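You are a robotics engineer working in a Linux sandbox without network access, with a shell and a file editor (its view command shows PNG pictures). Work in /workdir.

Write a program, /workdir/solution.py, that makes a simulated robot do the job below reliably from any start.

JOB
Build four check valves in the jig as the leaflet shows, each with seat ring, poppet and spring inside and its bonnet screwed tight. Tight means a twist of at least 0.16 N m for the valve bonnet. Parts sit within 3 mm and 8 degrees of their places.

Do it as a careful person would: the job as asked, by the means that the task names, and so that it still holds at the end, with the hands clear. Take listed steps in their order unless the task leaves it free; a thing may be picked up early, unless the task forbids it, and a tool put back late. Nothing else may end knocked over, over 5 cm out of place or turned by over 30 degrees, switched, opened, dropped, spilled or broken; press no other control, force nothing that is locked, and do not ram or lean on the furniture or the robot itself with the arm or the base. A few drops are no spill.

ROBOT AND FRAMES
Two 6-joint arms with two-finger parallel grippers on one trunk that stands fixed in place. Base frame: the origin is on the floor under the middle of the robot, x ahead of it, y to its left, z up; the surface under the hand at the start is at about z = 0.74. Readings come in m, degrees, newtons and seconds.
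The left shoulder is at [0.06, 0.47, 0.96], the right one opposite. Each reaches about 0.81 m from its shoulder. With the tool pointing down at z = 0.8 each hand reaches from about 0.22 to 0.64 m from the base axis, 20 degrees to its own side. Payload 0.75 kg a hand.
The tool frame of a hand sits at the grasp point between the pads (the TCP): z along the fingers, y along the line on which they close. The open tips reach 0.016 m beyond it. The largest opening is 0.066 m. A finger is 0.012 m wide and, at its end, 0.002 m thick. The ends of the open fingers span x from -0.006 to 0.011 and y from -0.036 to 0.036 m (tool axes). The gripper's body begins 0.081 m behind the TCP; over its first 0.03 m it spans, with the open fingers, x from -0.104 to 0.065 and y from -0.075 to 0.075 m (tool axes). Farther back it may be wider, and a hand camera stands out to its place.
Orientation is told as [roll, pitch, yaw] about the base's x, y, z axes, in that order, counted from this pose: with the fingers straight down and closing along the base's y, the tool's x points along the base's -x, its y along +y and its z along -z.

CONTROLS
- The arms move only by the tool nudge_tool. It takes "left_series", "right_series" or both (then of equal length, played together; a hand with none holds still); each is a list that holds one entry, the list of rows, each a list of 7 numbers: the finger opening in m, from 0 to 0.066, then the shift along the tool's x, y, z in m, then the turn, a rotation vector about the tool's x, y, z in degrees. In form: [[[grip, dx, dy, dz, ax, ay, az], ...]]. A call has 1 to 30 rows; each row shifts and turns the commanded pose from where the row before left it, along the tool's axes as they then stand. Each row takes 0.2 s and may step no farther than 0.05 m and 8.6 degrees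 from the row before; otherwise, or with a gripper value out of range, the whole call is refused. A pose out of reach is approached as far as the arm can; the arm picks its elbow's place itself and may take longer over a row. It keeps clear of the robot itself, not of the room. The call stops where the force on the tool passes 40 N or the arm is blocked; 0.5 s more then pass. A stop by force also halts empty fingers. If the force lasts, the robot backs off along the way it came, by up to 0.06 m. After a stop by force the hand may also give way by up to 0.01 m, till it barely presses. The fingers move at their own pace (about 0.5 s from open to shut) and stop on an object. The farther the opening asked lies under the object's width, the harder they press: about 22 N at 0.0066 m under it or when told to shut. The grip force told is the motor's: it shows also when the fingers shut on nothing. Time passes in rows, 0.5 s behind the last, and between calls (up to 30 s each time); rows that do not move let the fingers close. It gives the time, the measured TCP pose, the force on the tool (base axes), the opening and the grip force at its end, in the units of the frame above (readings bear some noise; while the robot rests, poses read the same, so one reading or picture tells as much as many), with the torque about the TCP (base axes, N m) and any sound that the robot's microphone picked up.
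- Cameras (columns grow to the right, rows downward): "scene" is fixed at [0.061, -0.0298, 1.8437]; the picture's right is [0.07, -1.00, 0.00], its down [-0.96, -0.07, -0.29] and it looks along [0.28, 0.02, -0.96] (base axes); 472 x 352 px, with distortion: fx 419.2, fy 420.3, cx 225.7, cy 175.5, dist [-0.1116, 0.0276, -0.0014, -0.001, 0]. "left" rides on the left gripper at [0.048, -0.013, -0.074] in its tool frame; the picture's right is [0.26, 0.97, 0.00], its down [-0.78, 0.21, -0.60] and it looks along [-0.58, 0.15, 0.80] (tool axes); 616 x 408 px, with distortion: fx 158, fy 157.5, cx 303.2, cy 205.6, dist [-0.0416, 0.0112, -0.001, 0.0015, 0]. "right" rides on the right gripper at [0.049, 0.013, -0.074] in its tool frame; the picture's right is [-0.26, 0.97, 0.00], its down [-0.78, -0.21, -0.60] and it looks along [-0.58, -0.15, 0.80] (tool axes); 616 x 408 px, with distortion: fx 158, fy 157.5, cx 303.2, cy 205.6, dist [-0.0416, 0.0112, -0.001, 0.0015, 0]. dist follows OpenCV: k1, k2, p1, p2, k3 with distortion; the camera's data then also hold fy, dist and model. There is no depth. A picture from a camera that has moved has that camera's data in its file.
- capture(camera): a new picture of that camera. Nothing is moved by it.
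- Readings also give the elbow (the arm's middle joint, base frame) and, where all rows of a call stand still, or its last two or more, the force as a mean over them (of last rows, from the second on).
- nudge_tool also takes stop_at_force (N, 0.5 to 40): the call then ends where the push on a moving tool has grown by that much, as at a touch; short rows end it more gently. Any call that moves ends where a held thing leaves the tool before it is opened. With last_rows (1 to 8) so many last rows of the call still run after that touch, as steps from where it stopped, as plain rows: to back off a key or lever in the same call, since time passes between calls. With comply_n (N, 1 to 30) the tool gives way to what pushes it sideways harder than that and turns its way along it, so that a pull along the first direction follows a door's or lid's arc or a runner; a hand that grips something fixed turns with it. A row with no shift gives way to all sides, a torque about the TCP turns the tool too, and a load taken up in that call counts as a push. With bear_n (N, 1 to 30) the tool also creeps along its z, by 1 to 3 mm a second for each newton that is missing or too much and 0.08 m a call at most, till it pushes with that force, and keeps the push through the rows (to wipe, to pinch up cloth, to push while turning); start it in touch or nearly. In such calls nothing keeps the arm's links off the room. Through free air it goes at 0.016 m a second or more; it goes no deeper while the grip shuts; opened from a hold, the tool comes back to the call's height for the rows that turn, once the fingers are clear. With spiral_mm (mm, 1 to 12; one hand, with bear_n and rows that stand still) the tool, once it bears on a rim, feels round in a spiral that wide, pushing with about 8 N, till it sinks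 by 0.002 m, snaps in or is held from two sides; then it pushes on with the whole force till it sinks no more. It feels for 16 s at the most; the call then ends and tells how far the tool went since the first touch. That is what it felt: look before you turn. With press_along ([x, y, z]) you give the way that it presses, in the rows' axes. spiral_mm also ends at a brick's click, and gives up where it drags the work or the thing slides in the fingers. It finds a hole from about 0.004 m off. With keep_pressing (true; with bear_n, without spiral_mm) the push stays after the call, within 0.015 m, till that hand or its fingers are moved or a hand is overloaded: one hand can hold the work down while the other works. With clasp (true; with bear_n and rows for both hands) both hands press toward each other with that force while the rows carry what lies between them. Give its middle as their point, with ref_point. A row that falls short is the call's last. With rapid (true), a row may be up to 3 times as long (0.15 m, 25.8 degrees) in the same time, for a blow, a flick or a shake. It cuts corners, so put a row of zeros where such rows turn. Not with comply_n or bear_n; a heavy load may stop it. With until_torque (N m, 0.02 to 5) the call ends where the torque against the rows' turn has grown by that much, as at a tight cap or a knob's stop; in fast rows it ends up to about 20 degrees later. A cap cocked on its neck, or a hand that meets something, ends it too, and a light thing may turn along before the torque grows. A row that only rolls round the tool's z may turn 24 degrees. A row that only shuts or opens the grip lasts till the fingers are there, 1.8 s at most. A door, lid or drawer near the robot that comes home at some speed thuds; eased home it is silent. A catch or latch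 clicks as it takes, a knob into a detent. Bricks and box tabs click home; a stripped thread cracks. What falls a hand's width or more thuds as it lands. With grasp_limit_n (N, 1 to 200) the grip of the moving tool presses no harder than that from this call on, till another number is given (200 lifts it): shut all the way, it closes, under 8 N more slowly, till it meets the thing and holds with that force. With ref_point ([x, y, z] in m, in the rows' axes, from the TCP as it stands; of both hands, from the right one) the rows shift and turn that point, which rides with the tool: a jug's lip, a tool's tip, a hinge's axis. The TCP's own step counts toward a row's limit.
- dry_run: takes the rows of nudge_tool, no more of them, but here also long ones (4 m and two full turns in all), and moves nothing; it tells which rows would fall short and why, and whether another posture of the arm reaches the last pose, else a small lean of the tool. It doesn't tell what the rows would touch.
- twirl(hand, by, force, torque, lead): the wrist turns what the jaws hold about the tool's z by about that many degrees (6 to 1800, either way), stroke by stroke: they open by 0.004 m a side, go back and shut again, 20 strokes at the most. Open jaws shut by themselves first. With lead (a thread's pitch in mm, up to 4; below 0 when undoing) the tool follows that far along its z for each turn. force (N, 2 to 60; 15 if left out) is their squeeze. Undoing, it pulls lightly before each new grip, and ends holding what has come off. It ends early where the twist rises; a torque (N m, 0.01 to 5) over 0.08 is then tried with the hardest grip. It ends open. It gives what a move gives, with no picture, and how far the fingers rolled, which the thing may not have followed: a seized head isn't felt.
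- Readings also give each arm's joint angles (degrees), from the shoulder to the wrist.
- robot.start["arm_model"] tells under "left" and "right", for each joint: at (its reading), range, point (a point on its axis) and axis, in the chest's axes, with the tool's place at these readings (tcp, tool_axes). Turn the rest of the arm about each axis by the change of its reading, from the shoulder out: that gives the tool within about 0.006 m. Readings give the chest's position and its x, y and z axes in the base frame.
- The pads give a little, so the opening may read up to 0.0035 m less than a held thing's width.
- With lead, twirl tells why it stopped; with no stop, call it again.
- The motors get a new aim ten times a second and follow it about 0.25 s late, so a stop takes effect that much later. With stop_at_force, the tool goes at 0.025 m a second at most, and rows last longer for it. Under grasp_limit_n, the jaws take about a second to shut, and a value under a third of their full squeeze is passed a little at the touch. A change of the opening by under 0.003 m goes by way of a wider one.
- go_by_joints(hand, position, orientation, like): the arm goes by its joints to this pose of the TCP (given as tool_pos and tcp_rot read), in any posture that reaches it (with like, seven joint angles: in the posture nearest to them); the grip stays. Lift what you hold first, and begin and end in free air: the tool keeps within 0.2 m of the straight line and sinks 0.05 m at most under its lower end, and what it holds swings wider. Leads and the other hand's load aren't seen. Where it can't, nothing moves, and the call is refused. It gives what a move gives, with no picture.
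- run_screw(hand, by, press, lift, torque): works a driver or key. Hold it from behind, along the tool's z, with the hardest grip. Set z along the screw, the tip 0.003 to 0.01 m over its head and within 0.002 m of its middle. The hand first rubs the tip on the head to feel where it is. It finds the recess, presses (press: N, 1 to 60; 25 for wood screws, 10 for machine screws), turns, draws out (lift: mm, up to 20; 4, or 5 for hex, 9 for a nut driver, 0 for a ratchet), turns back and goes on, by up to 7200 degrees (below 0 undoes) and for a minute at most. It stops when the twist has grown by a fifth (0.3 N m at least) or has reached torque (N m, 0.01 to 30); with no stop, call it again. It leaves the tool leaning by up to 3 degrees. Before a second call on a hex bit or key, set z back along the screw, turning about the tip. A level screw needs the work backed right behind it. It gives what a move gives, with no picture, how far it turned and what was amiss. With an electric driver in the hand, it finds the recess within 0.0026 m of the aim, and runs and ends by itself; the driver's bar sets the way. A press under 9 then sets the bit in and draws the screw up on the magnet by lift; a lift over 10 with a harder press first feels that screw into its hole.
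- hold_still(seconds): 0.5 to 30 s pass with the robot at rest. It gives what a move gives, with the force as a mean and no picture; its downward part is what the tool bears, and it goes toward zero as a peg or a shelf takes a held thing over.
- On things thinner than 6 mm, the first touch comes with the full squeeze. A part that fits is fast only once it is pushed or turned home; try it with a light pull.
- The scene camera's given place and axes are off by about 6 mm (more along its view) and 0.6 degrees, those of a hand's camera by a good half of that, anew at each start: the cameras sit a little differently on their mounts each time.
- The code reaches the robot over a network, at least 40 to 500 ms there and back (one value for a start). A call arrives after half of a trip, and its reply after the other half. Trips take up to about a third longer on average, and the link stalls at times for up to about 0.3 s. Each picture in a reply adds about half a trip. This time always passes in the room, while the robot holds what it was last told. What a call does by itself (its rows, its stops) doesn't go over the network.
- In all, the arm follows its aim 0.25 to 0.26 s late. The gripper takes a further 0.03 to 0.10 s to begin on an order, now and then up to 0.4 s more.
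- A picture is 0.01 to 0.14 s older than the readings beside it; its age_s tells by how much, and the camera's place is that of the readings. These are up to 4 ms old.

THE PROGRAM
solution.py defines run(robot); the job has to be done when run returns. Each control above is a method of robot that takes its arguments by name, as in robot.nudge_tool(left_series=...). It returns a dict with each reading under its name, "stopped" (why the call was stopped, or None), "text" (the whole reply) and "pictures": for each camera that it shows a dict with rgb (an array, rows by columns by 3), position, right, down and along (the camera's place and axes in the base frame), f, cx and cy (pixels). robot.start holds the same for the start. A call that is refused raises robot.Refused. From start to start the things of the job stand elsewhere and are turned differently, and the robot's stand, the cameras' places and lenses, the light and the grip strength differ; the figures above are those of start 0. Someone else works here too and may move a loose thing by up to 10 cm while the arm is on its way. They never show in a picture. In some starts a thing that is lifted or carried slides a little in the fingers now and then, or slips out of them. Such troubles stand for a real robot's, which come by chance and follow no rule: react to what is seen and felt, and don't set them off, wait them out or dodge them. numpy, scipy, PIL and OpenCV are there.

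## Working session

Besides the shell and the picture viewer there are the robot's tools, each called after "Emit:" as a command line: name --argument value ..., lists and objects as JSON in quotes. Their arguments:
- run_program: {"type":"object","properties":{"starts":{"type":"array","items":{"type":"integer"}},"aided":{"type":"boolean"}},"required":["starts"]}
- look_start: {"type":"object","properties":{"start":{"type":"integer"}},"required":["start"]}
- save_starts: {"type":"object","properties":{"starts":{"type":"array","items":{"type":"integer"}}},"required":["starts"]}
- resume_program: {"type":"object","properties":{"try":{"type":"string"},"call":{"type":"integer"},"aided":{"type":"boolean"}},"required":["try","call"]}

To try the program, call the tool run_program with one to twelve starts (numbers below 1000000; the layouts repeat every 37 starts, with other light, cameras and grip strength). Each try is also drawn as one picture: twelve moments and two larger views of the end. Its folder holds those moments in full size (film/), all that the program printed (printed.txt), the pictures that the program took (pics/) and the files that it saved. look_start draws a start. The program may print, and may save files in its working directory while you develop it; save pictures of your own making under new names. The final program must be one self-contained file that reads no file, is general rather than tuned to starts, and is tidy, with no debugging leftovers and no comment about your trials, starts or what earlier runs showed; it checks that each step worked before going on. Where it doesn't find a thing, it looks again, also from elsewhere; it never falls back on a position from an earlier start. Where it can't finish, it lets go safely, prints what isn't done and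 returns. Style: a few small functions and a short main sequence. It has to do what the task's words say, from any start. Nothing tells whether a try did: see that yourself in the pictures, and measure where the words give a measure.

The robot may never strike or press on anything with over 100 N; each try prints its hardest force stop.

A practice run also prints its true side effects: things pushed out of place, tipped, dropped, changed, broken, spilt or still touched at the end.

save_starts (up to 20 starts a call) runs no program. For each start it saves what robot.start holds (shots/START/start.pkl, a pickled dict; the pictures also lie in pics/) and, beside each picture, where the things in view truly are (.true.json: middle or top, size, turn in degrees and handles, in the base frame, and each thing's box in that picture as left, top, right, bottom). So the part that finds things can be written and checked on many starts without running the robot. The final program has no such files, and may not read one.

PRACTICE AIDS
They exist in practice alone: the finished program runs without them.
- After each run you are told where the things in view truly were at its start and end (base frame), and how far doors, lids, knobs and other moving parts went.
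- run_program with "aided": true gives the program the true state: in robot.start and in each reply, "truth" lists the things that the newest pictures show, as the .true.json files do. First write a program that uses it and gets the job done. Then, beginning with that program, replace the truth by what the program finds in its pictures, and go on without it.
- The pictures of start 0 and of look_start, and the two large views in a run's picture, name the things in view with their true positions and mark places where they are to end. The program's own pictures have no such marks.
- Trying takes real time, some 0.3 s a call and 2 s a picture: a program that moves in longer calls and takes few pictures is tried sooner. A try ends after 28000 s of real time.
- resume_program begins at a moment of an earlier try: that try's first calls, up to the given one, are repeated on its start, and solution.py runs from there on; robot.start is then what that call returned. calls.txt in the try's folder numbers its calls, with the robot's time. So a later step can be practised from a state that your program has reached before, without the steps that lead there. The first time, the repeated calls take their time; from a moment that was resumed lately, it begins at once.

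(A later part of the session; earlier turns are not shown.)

```bash
cd /workdir && sed -n 2,34p runs/015_start2/printed.txt | cut -c1-260; echo ....; grep -A7 'plan bonnet' runs/015_start7/printed.txt | cut -c1-200;  echo ...; grep -h -e peck -e truth runs/015_start9/printed.txt | cut -c1-200; grep -h -e peck -e truth runs/015_start7/printed.txt | head -12| cut -c1-200
```

```text
plan body 1 4.736571278442655 right 20 65 45
 pick body right 20 65 like 0.96 [362.1  75.  742. ] [ 43.2 -36.8   0. ]
   [363.4  75.1 740.5] 61.2 0.77
   [363.6  74.5 740.3] 61.4 0.08
   ! 79 nudge_tool stopped in row 1 (right hand): the force on the tool passed its limit at 47 N (the readings are from after the stop); the commanded pose is now the measured one []
   ! 82 nudge_tool stopped in row 1 (right hand): the force on the tool passed its limit at 40 N (the readings are from after the stop); the commanded pose is now the measured one []
   [363.8  74.3 740.3] 61.2 0.13 False [-0.3 -1.9  1.5]
   ! 89 nudge_tool stopped in row 1 (right hand): the force on the tool passed its limit at 40 N (the readings are from after the stop); the commanded pose is now the measured one []
   [363.5  74.5 740.2] 61.3 0.14 False [0.9 1.2 1.3]
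   grip 0.0077 33.2
   held [ 2.  -0.2  1. ] change [-0.2 -0.2 -0.1] [-0.  -0.2 -0. ] 0.17
   held [2.2 0.2 1.1] change [-0.2  0.6 -0.2] [ 0.5 -0.1  0.2] 0.28
   jig [-1.1 -0.7  0.7] [ 0.   0.1 -0.1] 0.87 
   at [-5.1  9.2 10.5]
   held [2.4 0.4 1.2] change [ 0.   0.1 -0.1] [-0.1 -0.5  0.4] 0.27
   jig [0.  0.5 0.1] [-0.  -0.1  0. ] 0.82 
   peck 6 [ 0.1 -0.1  8.4] 1.4 -> [ 2.3 -2.   0.8] -> [ 3.5 -3.6  0.7] -> [ 4.9 -4.6  0.5] -> [ 5.9 -5.7  0.5]
   peck 2 [-0.3 -0.   8.4] 1.4 -> [ 0.2 -0.4  1. ] -> [ 0.5 -0.5  0.9] -> [ 0.9 -0.7  0.9] -> [ 1.1 -0.8  0.9]
   peck 0 [-0.1  0.4  8.4] 1.3 -> [0.2 0.2 1. ] -> [0.6 0.1 0.9] -> [0.7 0.1 0.9] -> [0.9 0.1 1.1]
   held [2.5 0.8 1.2] change [ 0.   0.5 -0.1] [ 0.5 -0.3 -0.5] 0.31
   jig [-0.2 -0.7  0.2] [-0.1  0.1 -0. ] 0.85 
   peck 6 [-0.1  0.3  8.4] 1.1 -> [ 0.7 -0.6  0.7] -> [ 1.1 -0.7  0.6] -> [ 1.4 -0.9  0.8] -> [ 1.8 -1.3  0.7]
   peck 4 [-0.2 -0.3  8.4] 1.4 -> [ 0.2 -0.3  1.1] -> [ 0.4 -0.4  1. ] -> [ 0.6 -0.4  1. ] -> [ 1.  -0.5  0.9]
   peck 4 [ 0.1 -0.3  8.4] 1.3 -> [ 1.3 -1.1  1.1] -> [ 1.6 -1.2  1. ] -> [ 1.7 -1.2  1. ] -> [ 1.7 -1.5  0.6]
   held [3.  1.1 1.2] change [-0.9  0.3 -0.2] [ 0.1  1.1 -0.4] 0.32
   jig [ 0.1 -0.1  0. ] [-0. -0. -0.] 0.88 
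   peck 8 [-0.  -0.4  8.4] 1.4 -> [ 0.4 -0.7  1.2] -> [ 0.6 -0.7  1.2] -> [ 0.7 -0.8  1.1] -> [ 0.8 -0.7  0.9]
   peck 1 [ 0.1 -0.4  8.4] 2.4 -> [ 1.2 -1.5  0.8] -> [ 2.6 -2.7  0.7] -> [ 3.2 -3.1  0.5] -> [ 3.3 -3.1  0.3]
    [ 3.2 -3.1  9. ]    [ 2.4 -3.3  9.1]    [ 2.2 -3.1  8.9]
   held [3.  1.1 1.2] change [-0.1 -0.1  0. ] [-0.3  0.2 -0.2] 0.38
   jig [0.1 0.2 0. ] [-0.1 -0.1  0. ] 0.85 
   at [ 1.9 -3.   8.9]
   truth ('valve body', [0.493, -0.06, 0.831], [0.805, 0.856], 16, -19.0)
....
plan bonnet 1 3.397011242381018 right 15 70 45
 pick bonnet right 15 70 like 0.89 [314.5   8.6 742. ] [  3.4 -65.8   0. ]
   [314.7   8.3 739.8] 37.7 0.71
   [314.9   8.4 739.9] 38.4 0.12
   [314.8   8.4 740. ] 38.0 0.14 True [-0.2 -0.4 -0.6]
   grip 0.0 26.0
   held [-1.1 -0.  -1.2] change [ 0. -0.  0.] [ 0. -0.  0.] 0.0
   held [-1.2 -0.1 -1.3] change [0.2 0.  0.1] [ 0.1 -0.1 -0.2] 0.19
...
   peck 4 [0.4 0.1 8.4] 4.1 -> [0.8 0.  0.1] -> [ 0.8  0.1 -0. ] -> [ 0.8  0.1 -0. ] -> [ 0.8  0.1 -0.1]
   peck 2 [-0.2 -0.   8.4] 5.5 -> [ 0.1  0.6 -0.3] -> [-0.   0.8 -2. ]
   truth ('valve body', [0.524, -0.056, 0.772], [0.752, 0.792], 0, -151.0)
   peck 1 [ 0.3 -0.2 40. ] 1.8 -> [ 0.6 -1.1 -0.1] -> [ 0.8 -1.6 -0.1] -> [ 1.  -1.8 -0. ] -> [ 1.  -1.9 -0.1]
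   peck 1 [ 0.  -0.2 40. ] 3.6 -> [ 0.2 -0.6  0. ] -> [ 0.5 -0.9  0. ] -> [ 0.5 -1.   0. ] -> [ 1.  -1.5  0. ]
   peck 3 [ 0.2 -0.2 40. ] 4.8 -> [-0.3 -0.2 -0.2] -> [-0.2 -0.3 -0.2] -> [-0.2 -0.4 -0.2] -> [ 0.1 -0.7 -0.2]
   peck 4 [ 0.4 -0.2 40. ] 3.0 -> [1.1 0.1 0.2] -> [ 0.6  0.  -0.6] -> [ 1.  -0.2 -0.6] -> [ 1.5 -0.9 -0.4]
   peck 8 [ 0.2  0.3 40. ] 4.8 -> [ 0.8 -0.1 -0.4] -> [ 0.9 -0.2 -0.4] -> [ 1.1 -0.3 -0.4] -> [ 1.3 -0.6 -0.4]
   peck 3 [-0.4  0.3 40. ] 4.3 -> [ 0.4 -1.   0.8] -> [ 0.7 -1.1 -0.5] -> [ 0.8 -1.2 -0.5] -> [ 0.9 -1.3 -0.5]
   peck 4 [ 0.2  0.3 40. ] 3.8 -> [-0.3 -0.5 -0.1] -> [-0.3 -0.5 -0.2] -> [-0.2 -0.5 -0.2] -> [-0.2 -0.5 -0.3]
   peck 1 [ 0.1  0.3 40. ] 5.8 -> [ 0.2 -0.2 -0. ] -> [ 0.2 -0.2 -0. ] -> [ 0.3 -0.3 -0. ] -> [ 0.3 -0.4 -0. ]
   truth ('seat ring', [0.524, -0.056, 0.77], [0.766, 0.774], 0, -60.0)
   peck 9 [-0.2 -0.4 40. ] 3.3 -> [-0.7  0.5 -1.9]
   truth ('poppet', [0.523, -0.057, 0.787], [0.774, 0.8], 0, -114.0)
   peck 4 [-0.4  0.2 48. ] 3.8 -> [-1.   0.8 -1.7] -> [-0.9  1.  -2.4]
   truth ('valve spring', [0.524, -0.056, 0.79], [0.78, 0.801], 0, 100.0)
   peck 1 [ 0.  -0.2 40. ] 3.9 -> [-0.  -0.  -1.5] -> [-0.1 -0.2 -3.9]
   peck 5 [0.2 0.4 8.4] 1.8 -> [-0.1  0.3  0.1] -> [-0.2  0.4 -0.1] -> [-0.3  0.3 -0.2] -> [-0.2  0.4 -0.2]
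   peck 2 [-0.3 -0.2  8.4] 3.4 -> [-1.  -0.3  0.4] -> [-1.5 -0.8  0.4] -> [-1.5 -0.8  0.3] -> [-1.6 -1.   0.4]
   peck 5 [ 0.  -0.1  8.4] 2.9 -> [0.5 0.4 0.1] -> [ 0.3  0.3 -0.1] -> [ 0.2  0.3 -0.1] -> [ 0.6  0.6 -0.2]
   peck 2 [-0.1 -0.   8.4] 3.3 -> [-1.  -0.2  0.6] -> [-1.  -0.3  0.6] -> [-1.6 -0.7  0.6] -> [-1.5 -0.9  0.5]
   peck 2 [-0.2 -0.1  8.4] 3.7 -> [-0.8 -0.6  0.5] -> [-0.4  0.1  0.5] -> [-0.7 -0.   0.5] -> [-0.7 -0.   0.4]
   peck 6 [0.3 0.2 8.4] 1.9 -> [ 0.4  0.6 -0.4] -> [ 0.5  0.6 -0.7] -> [ 0.6  0.7 -0.8] -> [ 0.6  0.7 -0.8]
   peck 3 [-0.2 -0.1  8.4] 4.6 -> [-0.7  0.2  0.6] -> [-0.8  0.   0.6] -> [-0.8  0.   0.6] -> [-0.9 -0.1  0.5]
   peck 6 [-0.3  0.2  8.4] 3.0 -> [-0.6 -0.2  0.7] -> [-0.7 -0.3  0.6] -> [-0.8 -0.3  0.6] -> [-0.9 -0.5  0.6]
   truth ('valve body', [0.472, -0.039, 0.777], [0.751, 0.803], 23, 29.0)
   peck 11 [ 0.3 -1.1 40. ] 7.0 -> [-3.5 -3.9  0. ] -> [-3.5 -4.   0. ] -> [-3.5 -4.   0. ] -> [-3.4 -4.1 -0. ]
   peck 7 [-0.3 -0.1 40. ] 2.3 -> [-0.5 -0.  -2. ]
   truth ('seat ring', [0.474, -0.042, 0.77], [0.766, 0.774], 0, 86.0)
```

```bash
cd /workdir && ls && cat mk.sh && cat src/a_geometry.py src/b_view.py
```

```text
armdev.py
base.py
devlib.py
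e1.py
e2.py
e3.py
e4.py
e5.py
e6.py
e7.py
fitbox.py
kin.py
lib.py
logwrap.py
mk.sh
pics
plot.py
runs
shots
solution.py
src
start0
state.py
t1.pkl
t1.py
t10.py
t11.py
t12.py
t13.py
t14.py
t15.py
t16.py
t17.py
t18.py
t19.py
t2.pkl
t2.py
t20.pkl
t20.py
t21.py
t22.py
t23.py
t24.py
t25.py
t26.py
t27.py
t28.py
t29.py
t3.py
t30.py
t4.pkl
t4.py
t5.py
t6.py
t7.py
t8.py
t9.py
up.py
v
vis.py
#!/bin/bash
cat src/[a-y]_*.py $1 logwrap.py > solution.py
import cv2
import numpy as np
from scipy.spatial.transform import Rotation

MM = 1e-3
UP = np.array([0.0, 0.0, 1.0])
TABLE = 0.74
SHOULDER = {"left": np.array([0.06, 0.47, 0.96]), "right": np.array([0.06, -0.47, 0.96])}
UPPER_ARM, ELBOW_BEND, FOREARM, WRIST = np.hypot(0.06, 0.3), np.arctan2(0.06, 0.3), 0.3, 0.1994
FINGERS_DOWN = np.diag([-1.0, 1.0, -1.0])


class Stuck(Exception):
    """A step that could not be done."""


# ---------------------------------------------------------------- geometry

def frame(position=(0, 0, 0), turn=(0, 0, 0)):
    """A 4 x 4 pose from a position and a rotation vector."""
    pose = np.eye(4)
    pose[:3, :3], pose[:3, 3] = cv2.Rodrigues(np.array(turn, float))[0], position
    return pose


def vector(pose):
    return np.r_[pose[:3, 3], Rotation.from_matrix(pose[:3, :3]).as_rotvec()]


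def at(pose, points):
    return np.asarray(points) @ pose[:3, :3].T + pose[:3, 3]


inv = np.linalg.inv
norm = np.linalg.norm


def unit(v):
    return v / np.maximum(norm(v, axis=-1, keepdims=True), 1e-12)


def between(a, b, metres, degrees):
    """Poses from a (left out) to b in even steps no longer than given."""
    d = vector(inv(a) @ b)
    n = int(max(1, np.ceil(norm(d[:3]) / metres), np.ceil(np.degrees(norm(d[3:])) / degrees)))
    return [a @ frame(d[:3] * k / n, d[3:] * k / n) for k in range(1, n + 1)]


def leaning(position, lean, heading):
    """A tool pose with level closing line whose fingers lean out towards heading (degrees)."""
    pose = frame(position)
    pose[:3, :3] = Rotation.from_euler("yz", [-lean, heading], degrees=True).as_matrix() @ FINGERS_DOWN
    return pose


def forward(side, joints):
    pose = frame(SHOULDER[side])
    for angle, axis, link in zip(joints, (2, 1, 1, 2, 1, 2), ([0, 0, 0], [0, 0, 0], [0.06, 0, 0.3],
                                                              [0, 0, FOREARM], [0, 0, 0], [0, 0, 0])):
        pose = pose @ frame(link, np.eye(3)[axis] * angle)
    return pose @ frame([0, 0, WRIST])


def inverse(side, pose):
    """The six joint angles, elbow up, that bring the tool to a pose."""
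    wrist = pose[:3, 3] - WRIST * pose[:3, 2] - SHOULDER[side]
    out, span, waist = np.hypot(*wrist[:2]), norm(wrist), np.arctan2(wrist[1], wrist[0])
    upper = np.arctan2(out, wrist[2]) - np.arccos(
        np.clip((UPPER_ARM ** 2 + span ** 2 - FOREARM ** 2) / (2 * UPPER_ARM * span), -1, 1))
    fore = np.arctan2(out - UPPER_ARM * np.sin(upper), wrist[2] - UPPER_ARM * np.cos(upper))
    rest = Rotation.from_euler("ZY", [waist, fore]).inv() * Rotation.from_matrix(pose[:3, :3])
    return np.r_[waist, upper - ELBOW_BEND, fore - upper + ELBOW_BEND, rest.as_euler("ZYZ")]


def least_squares(errors, x, spread, prior=0, scale=None, rounds=3):
    """Gauss-Newton with a normal prior; errors beyond scale count less. Gives x and its information."""
    for _ in range(rounds):
        e = errors(x)
        slope = np.array([(errors(x + d) - e) / 1e-6 for d in np.eye(len(x)) * 1e-6])
        weighted = slope if scale is None else slope / (1 + (e / scale) ** 2)
        information = weighted @ slope.T + np.diag(np.power(spread, -2.0))
        x = x - np.linalg.solve(information, weighted @ e + (x - prior) / np.square(spread))
    return x, information


# ---------------------------------------------------------------- pictures and edge models

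class View:
    """A hand camera's picture, the camera's pose, and the pixels that show nothing useful."""

    def __init__(self, picture, pose):
        self.rgb, self.pose = picture["rgb"].astype(np.float32), pose
        self.focal = np.array([picture["f"], picture["fy"]])
        self.centre = np.array([picture["cx"], picture["cy"]])
        self.lens = np.array(picture["dist"], float)
        self.hidden = np.zeros(self.rgb.shape[:2], np.uint8)

    def pixel(self, points, pose=None):
        """Where points show that are given in the world, or in a frame with this pose in the camera's."""
        p = at(inv(self.pose) if pose is None else pose, points)
        x, y = np.moveaxis(np.clip(p[..., :2] / np.maximum(p[..., 2:], MM), -3, 3), -1, 0)
        (k1, k2, p1, p2), r = self.lens[:4], x * x + y * y
        bend = 1 + k1 * r + k2 * r * r
        return self.centre + self.focal * np.stack([x * bend + 2 * p1 * x * y + p2 * (r + 2 * x * x),
                                                    y * bend + 2 * p2 * x * y + p1 * (r + 2 * y * y)], -1)

    def shows(self, pixels):
        i = np.round(pixels).astype(int)
        inside = np.clip(i, 3, np.array(self.hidden.shape[::-1]) - 4)
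        return (i == inside).all(-1) & (self.hidden[inside[..., 1], inside[..., 0]] == 0)

    def hide(self, points, pose=None, margin=2):
        hull = cv2.convexHull(np.round(self.pixel(points, pose)).astype(np.int32))
        cv2.fillConvexPoly(self.hidden, hull, 1)
        cv2.polylines(self.hidden, [hull], True, 1, 2 * margin + 1)

    def normals(self, edges, pose):
        """The pixels of edge points and the outward direction across the edge at each."""
        pixels = self.pixel(edges[:, :3], pose)
        along = unit(self.pixel(edges[:, :3] + 1e-4 * edges[:, 3:6], pose) - pixels)
        outward = self.pixel(edges[:, :3] + 1e-4 * edges[:, 6:9], pose) - pixels
        across = np.c_[along[:, 1], -along[:, 0]]
        return pixels, across * np.where((outward * across).sum(1) < 0, -1, 1)[:, None]


def sample(image, pixels):
    pixels = pixels.astype(np.float32)
    return cv2.remap(image, pixels[..., 0], pixels[..., 1], cv2.INTER_CUBIC, borderMode=cv2.BORDER_REPLICATE)


def steps_across(image, pixels, across, reach):
    """Offsets up to reach pixels along each direction, and the image's rise (or change of colour) there."""
    offsets = np.arange(-reach - 1, reach + 1.1, 0.5)
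    line = sample(image, pixels[:, None] + across[:, None] * offsets[:, None])
    rise = line[:, 2:] - line[:, :-2]
    return offsets[1:-1], rise if image.ndim == 2 else norm(rise, axis=2)


def nearest_step(offsets, strength):
    """For each line the offset and strength of the strongest step, near ones preferred."""
    before, here, after = strength[:, :-2], strength[:, 1:-1], strength[:, 2:]
    peaks = here * (here >= before) * (here >= after)
    k = np.arange(len(here)), np.argmax(peaks * np.exp(-(offsets[1:-1] / offsets[-2]) ** 2), 1)
    fine = (before[k] - after[k]) / np.minimum(before[k] - 2 * here[k] + after[k], -1e-6)
    return offsets[1:-1][k[1]] + np.clip(fine / 4, -0.25, 0.25), peaks[k]


def line(a, b, outward, count):
    """Edge points (place, direction, outward side) on a straight edge given in mm."""
    a, b = np.array(a) * MM, np.array(b) * MM
    return np.c_[np.linspace(a, b, count), np.tile(np.r_[unit(b - a), outward], (count, 1))]


class Shape:
    """A solid of round (48-sided) and six-sided pieces; each is a loop of (radius, height) in mm."""

    def __init__(self, *pieces):
        self.edges = np.vstack([self.edges_of(sides, np.array(loop) * MM) for sides, loop in pieces])
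        self.points = self.edges[:, :3]
        self.sections = []
        for sides, loop in pieces:
            section = np.zeros((260, 160), np.uint8)
            cv2.fillPoly(section, [np.round(np.array(loop) * 64).astype(np.int32)], 1, shift=4)
            self.sections.append((sides, cv2.erode(section, np.ones((3, 3))) > 0))

    @staticmethod
    def edges_of(sides, loop):
        """Rows of place, direction, the two faces' normals and kind (0 smooth, 1 ridge, 2 groove)."""
        angle = np.arange(sides) * 2 * np.pi / sides
        out, round_ = np.c_[np.cos(angle), np.sin(angle), 0 * angle], np.c_[-np.sin(angle), np.cos(angle), 0 * angle]
        half, run = np.tan(np.pi / sides), np.roll(loop, -1, 0) - loop
        faces = [dz * out - dr * UP for dr, dz in unit(run)]
        rows = []
        for j, (r, z) in enumerate(loop):
            ridge = run[j - 1, 0] * run[j, 1] > run[j - 1, 1] * run[j, 0]
            for f in (np.linspace(-0.8, 0.8, 8) if sides == 6 else [0]) if r else []:
                rows.append(np.c_[r * (out + f * half * round_) + z * UP, round_, faces[j - 1], faces[j],
                                  np.full(sides, 1 if ridge else 2)])
            count = int(run[j, 1] / (1.3 * MM))
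            for f in (np.arange(count) + 0.5) / max(count, 1):
                corner, (r1, z1) = out + half * round_, loop[j] + f * run[j]
                rows.append(np.c_[r1 * corner + z1 * UP, unit(run[j, 0] * corner + run[j, 1] * UP), faces[j],
                                  np.roll(faces[j], -1, 0), np.full(sides, sides == 6)])
        return np.vstack(rows)

    def blocks(self, points, direction):
        """Which rays from these points along these directions run into the solid."""
        p = points[:, None] + unit(direction)[:, None] * (np.arange(1, 60, 1.3) * MM)[:, None]
        x, y, row = np.abs(p[..., 0]), np.abs(p[..., 1]), np.clip(p[..., 2] * 4000 + 0.5, -1, 259).astype(int)
        hit = np.zeros(len(points), bool)
        for sides, section in self.sections:
            radius = np.maximum(x, 0.5 * x + 0.866 * y) if sides == 6 else np.hypot(x, y)
            hit |= (section[row, np.minimum(radius * 4000 + 0.5, 159).astype(int)] & (p[..., 2] > 0)).any(1)
        return hit

    def seen_from(self, eye):
        """The edges in sight (place, direction, outward side), and which of them lie on the outline."""
        e = self.edges
        first, second = (((eye - e[:, :3]) * e[:, k:k + 3]).sum(1) > 0 for k in (6, 9))
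        keep = np.where(first ^ second, e[:, 12] < 2, first & (e[:, 12] > 0))
        keep[keep] = ~self.blocks(e[keep, :3], eye - e[keep, :3])
        e, rim = e[keep], (first ^ second)[keep]
        return np.c_[e[:, :6], e[:, 6:9] + e[:, 9:12]], rim & ~self.blocks(e[:, :3], e[:, :3] - eye)
```

```bash
cd /workdir && cat src/c_hand.py src/d_calibrate.py
```

```text
# ---------------------------------------------------------------- the arms

OPEN = 0.066
FINGER_EDGES = np.vstack([line((-2, 0.4, 13), (-23.4, 6.3, -46), (-1, 0, 0), 30),
                          line((0, 0.1, 16), (7, 0.1, 16), (0, 0, 1), 6),
                          line((9.2, 3.9, 13), (18, 22.2, -30), (1, 1, 0), 26),
                          line((8.6, 4.9, -32), (10.3, 5.8, -41), (-1, 0, 0), 5),
                          line((11, 7.2, -54.8), (17, 7.2, -54.8), (0, 0, 1), 6)])
FINGER_BLOCKS = np.array([[(-1, 0, 16), (8.5, 0, 16), (-1, 2.6, 16), (8.6, 2.6, 16),
                           (-25, 6.5, -50), (-25, 30, -50), (20, 6, -42), (20.5, 27.5, -42)],
                          [(20, 6, -41), (20, 31, -41), (28, 7, -48), (28, 34, -48),
                           (-26, 7, -53), (-20, 8, -80), (30, 7, -75), (30, 45, -75)]]) * MM
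TIP = np.array([3.7, 0, 16]) * MM
JOINT_FRICTION = np.radians([0.16, 1.35, 0.35, 0.25, 0.28, 0.25])
JOINT_SLACK = np.radians([0.05, 0.1, 0.2, 0.25, 0.25, 0.3])


def both_fingers(points, opening):
    """Rows that start with a point on one finger, for both fingers at this opening."""
    moved = points + np.eye(points.shape[-1])[1] * opening / 2
    return np.concatenate([moved, moved * np.resize([1, -1, 1], points.shape[-1])])


class Hand:
    """One arm. Its poses are true ones: the readings corrected by what its camera has seen."""

    def __init__(self, robot, side):
        self.robot, self.side, self.sign = robot, side, 1 if side == "left" else -1
        self.reading, self.grip = robot.start, OPEN
        self.aim = self.read_pose()
        self.told_mount = inv(self.aim) @ self.camera_pose(robot.start["pictures"][side])
        self.mount = frame([0.049, -0.013 * self.sign, -0.074])
        self.mount[:3, :3] = self.told_mount[:3, :3]
        self.bend = np.zeros(9)
        self.sag = np.radians([0, -1.45, -0.4, 0, 0, 0])

    @staticmethod
    def camera_pose(picture):
        pose = frame(picture["position"])
        pose[:3, :3] = Rotation.from_matrix(np.c_[picture["right"], picture["down"], picture["along"]]).as_matrix()
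        return pose

    def read(self, name):
        return np.array(self.reading[f"{self.side}_{name}"])

    def read_pose(self):
        pose = frame(self.read("tool_pos"))
        pose[:3, :3] = Rotation.from_euler("xyz", self.read("tcp_rot"), degrees=True).as_matrix() @ FINGERS_DOWN
        return pose

    def model(self, joints, bend):
        """The tool's pose at these joint readings, given the joints' offsets and the shoulder's."""
        return frame(bend[6:]) @ forward(self.side, joints + bend[:6])

    def joints_for(self, pose):
        return inverse(self.side, frame(-self.bend[6:]) @ pose) - self.bend[:6]

    def reaches(self, pose):
        """Whether the arm gets there with room to spare, its wrist well bent."""
        if norm(pose[:3, 3] - WRIST * pose[:3, 2] - SHOULDER[self.side] - self.bend[6:]) > 0.588:
            return False
        joints = np.degrees(self.joints_for(pose))
        return joints[1] < 67 and abs(joints[3]) < 100 and 14 < joints[4] < 100 and abs(joints[5]) < 160

    @property
    def joints(self):
        return inverse(self.side, self.read_pose())

    @property
    def pose(self):
        return self.model(self.joints, self.bend)

    def look(self):
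        picture = self.robot.capture(camera=self.side)["pictures"][self.side]
        joints = inverse(self.side, self.camera_pose(picture) @ inv(self.told_mount))
        view = View(picture, self.model(joints, self.bend) @ self.mount)
        view.joints, view.opening = joints, float(self.read("gripper_width"))
        self.hide_fingers(view)
        return view

    def hide_fingers(self, view):
        view.hidden[:] = 0
        view.hidden[340:] = 1
        for block in both_fingers(FINGER_BLOCKS, view.opening):
            view.hide(block, inv(self.mount))

    def send(self, aims, rests=0, **options):
        """Step the commanded pose through these aims, then rest for some rows. False if it was stopped."""
        rows = []
        for aim in aims:
            for pose in between(self.aim, aim, 0.048, 8.4):
                step = vector(inv(self.aim) @ pose)
                shift, turn = step[:3].round(4), np.degrees(step[3:]).round(2)
                rows.append([self.grip, *shift.tolist(), *turn.tolist()])
                self.aim = self.aim @ frame(shift, np.radians(turn))
        rows += [[self.grip, 0, 0, 0, 0, 0, 0]] * rests
        for k in range(0, len(rows), 30):
            self.reading = self.robot.nudge_tool(**{f"{self.side}_series": [rows[k:k + 30]]}, **options)
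            if self.reading["stopped"]:
                self.aim = self.read_pose()
                return False
        return True

    def jump(self, pose):
        """Go by the joints through free air, which also tells the commanded pose exactly."""
        self.aim = forward(self.side, self.joints_for(pose) + self.sag)
        angles = Rotation.from_matrix(self.aim[:3, :3] @ FINGERS_DOWN).as_euler("xyz", degrees=True)
        self.reading = self.robot.go_by_joints(hand=self.side, position=self.aim[:3, 3].tolist(),
                                               orientation=angles.tolist())

    def steer(self, way, learn=0.5, rests=0, **options):
        """Go through these joint angles; a joint that is to move is led by what its friction holds it back."""
        joints, sliding, aims = self.joints, 0, []
        for wanted in way:
            joints, sliding = wanted, np.clip(sliding + (wanted - joints) / JOINT_SLACK, -1, 1)
            aims.append(forward(self.side, joints + self.sag + sliding * JOINT_FRICTION))
        arrived = self.send(aims, rests, **options)
        self.sag = self.sag + arrived * learn * np.clip(joints - self.joints, -0.02, 0.02)
        return arrived

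    def move(self, *goals, pace=0.02, **options):
        """Go straight from goal to goal."""
        poses = [pose for a, b in zip((self.pose, *goals), goals) for pose in between(a, b, pace, 6)]
        return self.steer([self.joints_for(pose) for pose in poses], **options)

    def settle(self, goal, level=0.7 * MM, height=1.5 * MM, tries=8):
        """Move until the fingertips are that near to where the goal puts them."""
        for _ in range(tries):
            self.move(goal)
            miss = at(self.pose, TIP) - at(goal, TIP)
            if norm(miss[:2]) < level and abs(miss[2]) < height:
                return True
        return False

    def set_grip(self, opening, **options):
        self.grip = float(opening)
        self.send([], 3, **options)


# ---------------------------------------------------------------- the jig, and calibration by it

PLATE = TABLE + 9 * MM
NEST = Shape((6, [(25.1, 0), (25.1, 10.4), (16.9, 10.4), (16.9, 0)]))
NESTS = np.outer([-1.5, -0.5, 0.5, 1.5], [65 * MM, 0, 0])
PLATE_EDGES = np.vstack([line((-130, 50 * s, 0), (130, 50 * s, 0), (0, -s, 0), 45) for s in (-1, 1)]
                        + [line((135.7 * s, -46, 0), (135.7 * s, 46, 0), (-s, 0, 0), 16) for s in (-1, 1)])


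def follow(view, image, edges_at, pose_of, spread, reaches, least):
    """Fit x so that edges, placed in the camera's frame by pose_of(x), lie on rises of the image.

    Gives x, its information and the share of the edge points that found their rise."""
    x = np.zeros(len(spread))
    for reach in reaches:
        edges = edges_at(pose_of(x))
        if len(edges) < 20:
            return x, np.diag(np.power(spread, -2.0)), 0
        pixels, across = view.normals(edges, pose_of(x))
        offset, rise = nearest_step(*steps_across(image, pixels, across, reach))
        weight, found = np.clip(rise / least - 0.5, 0, 1) * 3 / reach, pixels + across * offset[:, None]

        def errors(y):
            return weight * ((view.pixel(edges[:, :3], pose_of(y)) - found) * across).sum(1)
        x, information = least_squares(errors, x, spread, scale=0.6)
    return x, information, np.mean((weight > 0) & (np.abs(errors(x)) < 0.6 * weight))


def calibrate_mount(hand, views):
    """Find where the camera sits on the gripper from the outline of the open, dark fingers."""
    edges, mount = both_fingers(FINGER_EDGES, views[0].opening), hand.mount
    brightest = np.max([view.rgb.max(2) for view in views], 0)
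    x, _, share = follow(views[0], np.sqrt(brightest), lambda pose: edges,
                         lambda x: inv(frame(x[:3]) @ mount @ frame(turn=x[3:])),
                         [4 * MM] * 3 + [0.006] * 3, (14, 10, 6, 4, 2, 2), 0.7)
    hand.mount = frame(x[:3]) @ mount @ frame(turn=x[3:])
    return share


def jig_edges(view, pose):
    """The edges between the dark nests, the bright plate and the table that this view shows."""
    eye, edges = inv(pose)[:3, 3], [PLATE_EDGES]
    for nest in NESTS:
        seen, outline = NEST.seen_from(eye - nest)
        edges.append(seen[outline] + np.r_[nest, np.zeros(6)])
    edges = np.vstack(edges)
    return edges[view.shows(view.pixel(edges[:, :3], pose)) & (at(pose, edges[:, :3])[:, 2] > 0.02)]


def track_jig(view, pose, reaches=(4, 2, 1.5), spread=(3 * MM, 0.01)):
    """The jig's pose in the camera's frame, refined from a guess, with information and share found."""
    x, information, share = follow(view, view.rgb[..., 0], lambda p: jig_edges(view, p),
                                   lambda x: frame(x[:3], x[3:]) @ pose, np.repeat(spread, 3), reaches, 12)
    return frame(x[:3], x[3:]) @ pose, information, share


def find_jig(view):
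    """Look for four dark rings in a row; give the jig's pose in the camera's frame, or None."""
    grid = np.stack(np.meshgrid(np.arange(0.33, 0.7, 2 * MM), np.arange(-0.36, 0.32, 2 * MM), PLATE + 5 * MM), -1)[:, :, 0]
    radius = np.hypot(*np.mgrid[-17:18, -17:18]) * 2
    likeness = cv2.matchTemplate(sample(view.rgb[..., 0], view.pixel(grid)),
                                 np.float32(np.abs(radius - 22) > 6.5), cv2.TM_CCOEFF_NORMED)
    peaks = (likeness == cv2.dilate(likeness, np.ones((15, 15)))) & (likeness > 0.3)
    rings, score, best = grid[17:-17, 17:-17][peaks], likeness[peaks], (0, None)
    for a in rings:
        for b in rings[(np.abs(rings - a - [0, 0.195, 0]) < 0.04).all(1)]:
            gaps = norm(np.linspace(a, b, 4)[:, None] - rings, axis=2)
            if gaps.min(1).max() < 7 * MM:
                best = max(best, (score[gaps.argmin(1)].sum(), rings[gaps.argmin(1)]), key=lambda c: c[0])
    if best[1] is None:
        return None
    guess = inv(view.pose) @ frame(np.r_[best[1].mean(0)[:2], PLATE], [0, 0, np.pi / 2])
    x, _ = least_squares(lambda x: (view.pixel(NESTS + 5 * MM * UP, frame(x[:3], x[3:]) @ guess)
                                    - view.pixel(best[1])).ravel(), np.zeros(6), [0.02] * 3 + [0.07] * 3)
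    pose, _, share = track_jig(view, frame(x[:3], x[3:]) @ guess, (8, 8, 5, 3, 2, 1.5), (0.02, 0.1))
    return pose if share > 0.6 else None


def bearing(hand, point):
    """The direction from a hand's shoulder to a point, in degrees."""
    dx, dy = (point - SHOULDER[hand.side])[:2]
    return np.degrees(np.arctan2(dy, dx))


def tips_at(point, lean, heading):
    return leaning(point, lean, heading) @ frame(-TIP)


def fit_arms(sightings, jig):
    """Fit each arm's bends, and the jig's place, to where the cameras saw the jig."""
    hands = list(dict.fromkeys(hand for hand, *_ in sightings))

    def jig_pose(x):
        return frame([x[0], x[1], PLATE], x[2] * UP)

    def errors(x):
        bends = dict(zip(hands, x[3:].reshape(-1, 9)))
        return np.concatenate([weight @ vector(inv(hand.model(joints, bends[hand]) @ hand.mount) @ jig_pose(x) @ inv(seen))
                               for hand, joints, seen, weight in sightings])
    x, _ = least_squares(errors, np.r_[jig[:2, 3], vector(jig)[5], np.concatenate([h.bend for h in hands])],
                         np.r_[1e3, 1e3, 1e3, np.tile([0.02, 0.02, 0.03, 0.05, 0.05, 0.05, 2 * MM, 2 * MM, 3 * MM], len(hands))],
                         scale=3)
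    for hand, bend in zip(hands, x[3:].reshape(-1, 9)):
        hand.bend = bend
    return jig_pose(x)


def sighting(hand, view, guess, reaches=(8, 5, 3, 2, 1.5)):
    seen, information, share = track_jig(view, guess, reaches, (8 * MM, 0.03))
    spread = inv(information) + np.diag(np.repeat([0.7 * MM, 0.004], 3)) ** 2
    return [(hand, view.joints, seen, np.linalg.cholesky(inv(spread)).T)] if share > 0.55 else []


def calibrate(hand, sightings):
    """Find the jig with this hand's camera and view it from several postures. Gives the jig's pose."""
    s, views = hand.sign, []
    for x, y, lean in ((0.42, 0.07, 35), (0.47, 0.12, 40), (0.38, 0.02, 30), (0.4, 0.16, 45)):
        hand.move(tips_at([x, y * s, 0.93], lean, -25 * s), rests=1)
        views.append(hand.look())
        seen = find_jig(views[-1])
        if seen is not None:
            break
    else:
        raise Stuck("the jig is not to be seen")
    sightings += sighting(hand, views[-1], seen)
    jig = fit_arms(sightings, views[-1].pose @ seen)
    for back, side, height, lean, heading in ((0.05, 0.06, 0.15, 30, -45), (0.02, 0.1, 0.14, 32, -75), (0.04, 0.05, 0.12, 35, -15),
                                              (0.15, 0.2, 0.15, 45, -25), (0.06, 0.16, 0.13, 25, -40), (0.03, 0.07, 0.11, 30, -45)):
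        hand.move(tips_at(jig[:3, 3] + [-back, side * s, height], lean, heading * s), rests=1)
        views.append(hand.look())
        sightings += sighting(hand, views[-1], inv(views[-1].pose) @ jig)
        jig = fit_arms(sightings, jig)
    if calibrate_mount(hand, views) < 0.5 or sum(h is hand for h, *_ in sightings) < 4:
        raise Stuck(f"the {hand.side} camera could not be calibrated")
    return fit_arms(sightings, jig)
```

```bash
cd /workdir && cat src/e_parts.py src/f_bench.py
```

```text
# ---------------------------------------------------------------- the parts, and finding them

def prism(radius, low, high, sides=24):
    """The corners of an upright prism given in mm; radius is the distance of its sides."""
    angle = (np.arange(2 * sides) + 0.5) * 2 * np.pi / sides
    radius = radius / np.cos(np.pi / sides)
    return np.c_[radius * np.cos(angle), radius * np.sin(angle), np.repeat([low, high], sides)] * MM


class Kind:
    """A kind of part: where and how wide it is gripped (mm), its shape, and its look in its material's map."""

    def __init__(self, name, material, grip_height, grip_width, shape, patches):
        self.name, self.material, self.shape, self.patches = name, material, shape, patches
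        self.grip_height, self.grip_width, self.six_sided = grip_height * MM, grip_width * MM, material == "brass"
        self.radius, self.height = norm(shape.points[:, :2], axis=1).max(), shape.points[:, 2].max()


BODY = Kind("body", "brass", 21, 29,
            Shape((6, [(16, 0), (16, 14), (0, 14), (0, 0)]),
                  (48, [(15, 14), (15, 26), (14.1, 27), (14.1, 38), (13.3, 40), (11.5, 40), (11.5, 14)])),
            [(1, prism(16, 0, 14, 6)), (1, prism(14.3, 14, 40)), (1.6, prism(11.5, 40, 40))])
RING = Kind("seat ring", "white", 5.5, 21, Shape((48, [(10.5, 0), (10.5, 6.8), (10, 7.3), (6.1, 7.3), (6.1, 0)])),
            [(0.2, prism(10.5, 0, 7)), (1, prism(10.5, 7, 7)), (-0.3, prism(6.1, 7, 7))])
POPPET = Kind("poppet", "steel", 19.5, 9.2,
              Shape((48, [(9.25, 0), (10, 0.8), (10, 5.4), (4.6, 5.4), (4.6, 23.6), (3.5, 26), (0, 26), (0, 0)])),
              [(1, prism(10, 1, 5.4)), (1, prism(4.6, 5, 26))])
SPRING = Kind("spring", "dark", 16, 15.5, Shape((48, [(7.75, 0), (7.75, 20), (5.6, 20), (5.6, 0)])),
              [(1, prism(7.75, 0, 20))])
BONNET = Kind("bonnet", "brass", 13, 34,
              Shape((6, [(17, 0), (17, 22), (0, 22), (0, 0)]),
                    (48, [(15.2, 22), (15.2, 23.5), (13.4, 25.6), (7.3, 25.6), (7.3, 44), (6.9, 46), (4.1, 46), (4.1, 22)])),
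              [(1, prism(17, 0, 22, 6)), (1, prism(7.3, 22, 46)), (0.3, prism(4.1, 46, 46))])
KINDS = BODY, RING, POPPET, SPRING, BONNET


def materials(view):
    """How much each pixel looks like each material, judged against the green of the table."""
    r, g, b = np.moveaxis(view.rgb + 1, 2, 0)
    table = (g > 1.12 * r) & (g > 0.95 * b) & (b > 0.9 * r) & (g > 50) & (view.hidden == 0)
    green = np.median(view.rgb[table], 0) if table.sum() > 500 else np.float32([115, 150, 150])
    r, g, b = np.moveaxis((view.rgb + 1) / green, 2, 0)

    def ramp(value, low, high):
        return np.clip((value - low) / (high - low), 0, 1)
    brass, warm = ramp((r - b) / (r + b), 0.17, 0.35), (r - g) / (r + g)
    return {"brass": brass * (1 + 0.6 * ramp(warm, 0.24, 0.32)), "white": r * (1 - brass),
            "steel": ramp(warm, 0.01, 0.1) * ramp(g, 0.45, 0.65) * (1 - brass),
            "dark": ramp(np.maximum(r * 0.8, b), 0.85, 0.45)}


def table_grid(low, high, height):
    x, y = np.meshgrid(*(np.arange(a, b, 2 * MM) for a, b in zip(low, high)))
    return np.dstack([x, y, np.full_like(x, height)])


def peaks(likeness, least):
    return (likeness == cv2.dilate(likeness, np.ones((13, 13)))) & (likeness > least)


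def match(view, image, kind, pose, reach):
    """Slide a part's look by up to reach pixels over its material's map. Gives the best likeness and pose."""
    outlines = [view.pixel(at(pose, corners)) for _, corners in kind.patches]
    corners = np.vstack(outlines)
    margin = 2 + 0.12 * np.ptp(corners, axis=0).min()
    low, high = np.int32(corners.min(0) - margin), np.int32(corners.max(0) + margin + 2)
    if np.mean(view.shows(corners)) < 0.9:
        return 0, pose
    look = np.zeros((high - low)[::-1] * 3, np.float32)
    for (value, _), outline in zip(kind.patches, outlines):
        cv2.fillConvexPoly(look, cv2.convexHull(np.int32(((outline - low) * 3 + 1) * 16)), value, shift=4)
    look = cv2.GaussianBlur(look, (0, 0), 2)[1::3, 1::3]
    window = cv2.getRectSubPix(image, (high - low + 2 * reach).tolist(), ((low + high - 1) / 2).tolist())
    _, likeness, _, place = cv2.minMaxLoc(cv2.matchTemplate(window, look, cv2.TM_CCOEFF_NORMED))
    middle = pose[:3, 3] + kind.height / 2 * UP
    slope = (view.pixel(middle + np.eye(3)[:2] * MM) - view.pixel(middle)) / MM
    return likeness, frame(np.r_[np.linalg.solve(slope.T, np.subtract(place, reach)), 0]) @ pose


def detect(view, kinds=KINDS):
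    """The upright parts that a view shows, best first, as (likeness, kind, pose)."""
    eye, maps, found = view.pose[:3, 3], materials(view), []
    far = 1.4 * (eye[2] - TABLE)
    for kind in kinds:
        grid = table_grid(np.maximum(eye[:2] - far, (0.2, -0.62)), np.minimum(eye[:2] + far, (0.83, 0.58)),
                          TABLE + kind.height / 2)
        radius, pixels = np.hypot(*np.mgrid[-17:18, -17:18]) * 2 * MM - kind.radius, view.pixel(grid)
        inner, outer = radius < 0, np.abs(radius - 8 * MM) < 5 * MM
        contrast = cv2.filter2D(sample(maps["steel" if kind is RING else kind.material], pixels), -1,
                                inner / inner.sum() - outer / outer.sum())
        spots = peaks(contrast, 0.4) & view.shows(pixels) & (norm(grid[..., :2] - eye[:2], axis=2) < far)
        for spot, strength in zip(grid[spots], contrast[spots]):
            reach = int(kind.height / 3 * view.focal[0] / norm(spot - eye)) + 2
            pose = match(view, maps[kind.material], kind, frame(np.r_[spot[:2], TABLE + 2 * MM]), reach)[1]
            likeness, pose = max((match(view, maps[kind.material], kind, pose @ frame(turn=yaw * UP), 2)
                                  for yaw in np.radians(range(0, 60 if kind.six_sided else 1, 10))), key=first)
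            found.append((likeness + 0.17 * (kind is RING) + min(0, strength - 0.6), kind, pose))
    return apart([f for f in found if f[0] > 0.7])


def first(row):
    return row[0]


def apart(found):
    """Of things found at one place, keep the likeliest."""
    kept = []
    for row in sorted(found, key=first, reverse=True):
        if all(norm(row[2][:2, 3] - other[2][:2, 3]) > 24 * MM for other in kept):
            kept.append(row)
    return kept


def track(view, kind, pose, spread, reaches=(3, 2, 1.5)):
    """Refine a part's pose by its edges; spread is its doubt in its own axes (mm, degrees). Gives pose and share."""
    middle = frame(kind.grip_height * UP)

    def placed(x):
        return pose @ middle @ frame(x[:3], x[3:]) @ inv(middle)

    def edges_at(seen):
        edges, outline = kind.shape.seen_from(inv(seen)[:3, 3])
        return edges[view.shows(view.pixel(edges[:, :3], seen)) & (outline | (kind is not SPRING))]
    x, _, share = follow(view, view.rgb, edges_at, lambda x: inv(view.pose) @ placed(x),
                         0.3 * np.r_[np.multiply(spread[:3], MM), np.radians(spread[3:])] + 1e-6, reaches, 14)
    return placed(x), share


# ---------------------------------------------------------------- the bench, and choosing grasps

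def walls(x0, y0, x1, y1):
    return [(x0, y0, x1, y0, 12, 2), (x0, y1, x1, y1, 12, 2), (x0, y0, x0, y1, 12, 2), (x1, y0, x1, y1, 12, 2)]


def box_points(x, y, z, step=16):
    axes = [np.linspace(a, b, 2 + int(abs(b - a) / step)) for a, b in (x, y, z)]
    return np.stack(np.meshgrid(*axes), -1).reshape(-1, 3) * MM


# Keep-out blocks round the jig (ahead, left; mm): two corners, top, rounding.
FURNITURE = MM * np.array(
    [(-52, -132, 52, 132, 9, 0), (0, -98, 0, 98, 20, 28), (-130, -900, 70, -440, 70, 0), (-160, 610, 90, 900, 60, 0)]
    + walls(-188, 173, 79, 353) + walls(-188, -343, 79, -163)
    + [(115 + 0.577 * z, y0, 320, y1, z + 10, 0) for z in range(0, 270, 15) for y0, y1 in ((-212, 212), (-950, -528), (555, 980))])
FINGER_POINTS = np.vstack([np.linspace(FINGER_BLOCKS[0, :4], FINGER_BLOCKS[0, 4:], 8).reshape(-1, 3), FINGER_BLOCKS[1]])
GRIPPER_POINTS = np.vstack([box_points((-25, 25), (-75, 75), (-81, -115), 25), box_points((-108, -60), (-21, 21), (-90, -140), 30),
                            box_points((45, 72), (-23, 23), (-70, -95), 12), box_points((-35, 35), (-35, 35), (-130, -200), 40)])
LEANS, HEADINGS = range(10, 41, 5), np.arange(-130, 131, 5)
TRAVEL = TABLE + 0.135


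def yaw_of(pose):
    return np.degrees(np.arctan2(pose[1, 0], pose[0, 0]))


def heading_of(tool):
    return np.degrees(np.arctan2(-tool[0, 1], tool[1, 1]))


class Part:
    def __init__(self, kind, pose):
        self.kind, self.pose = kind, pose

    @property
    def grip_point(self):
        return at(self.pose, self.kind.grip_height * UP)


class Bench:
    """What is known to stand where: the jig, the loose parts, and the parts in each nest."""

    def __init__(self, hands, jig):
        self.hands, self.jig, self.loose, self.valves = hands, jig, [], [[] for _ in NESTS]
        self.station = jig @ frame([0, 0, TABLE - PLATE], -np.pi / 2 * UP)

    @property
    def parts(self):
        return self.loose + sum(self.valves, [])

    def blocks(self, but=()):
        rows = []
        for part in self.parts:
            if part not in but:
                x, y, z = at(inv(self.station), part.pose[:3, 3])
                rows.append((x, y, x, y, z + part.kind.height, part.kind.radius))
        return np.vstack([FURNITURE, *rows])

    def room(self, points, blocks):
        """The least distance between these points and the blocks."""
        p = at(inv(self.station), points)[:, None]
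        flat = norm(np.maximum(np.maximum(blocks[:, :2] - p[..., :2], p[..., :2] - blocks[:, 2:4]), 0), axis=2)
        return np.hypot(np.maximum(flat - blocks[:, 5], 0), np.maximum(p[..., 2] - blocks[:, 4], 0)).min()

    def costs(self, hand, point, lean, opening, but):
        """For each heading, how awkward it is to have the fingertips at a point (infinite if impossible)."""
        costs, blocks = np.full(len(HEADINGS), np.inf), self.blocks(but)
        fingers, ahead = both_fingers(FINGER_POINTS, opening), bearing(hand, point)
        for k in np.flatnonzero(np.abs(HEADINGS - ahead) < 80):
            pose = tips_at(point, lean, HEADINGS[k])
            if hand.reaches(pose) and hand.reaches(frame(0.06 * UP) @ pose):
                room = min(1.5 * self.room(at(pose, fingers), blocks), self.room(at(pose, GRIPPER_POINTS), blocks))
                if room > 3 * MM:
                    costs[k] = (30 * MM / min(room, 30 * MM)) + ((HEADINGS[k] - ahead) / 50) ** 2
        return costs

    def travel(self, hand, goal):
        """Go over everything to a pose, keeping back from the leaflet."""
        if norm(at(goal, TIP)[:2] - at(hand.pose, TIP)[:2]) < 0.03:
            return hand.move(goal, rests=1)
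        way = []
        for pose in (hand.pose, goal):
            tip = at(pose, TIP)
            high = frame(max(0, TRAVEL - tip[2]) * UP) @ pose
            way.append([high, frame([min(0, self.jig[0, 3] + 0.06 - tip[0]), 0, 0]) @ high])
        return hand.move(*way[0], *way[1][::-1], goal, rests=1, pace=0.04)
```

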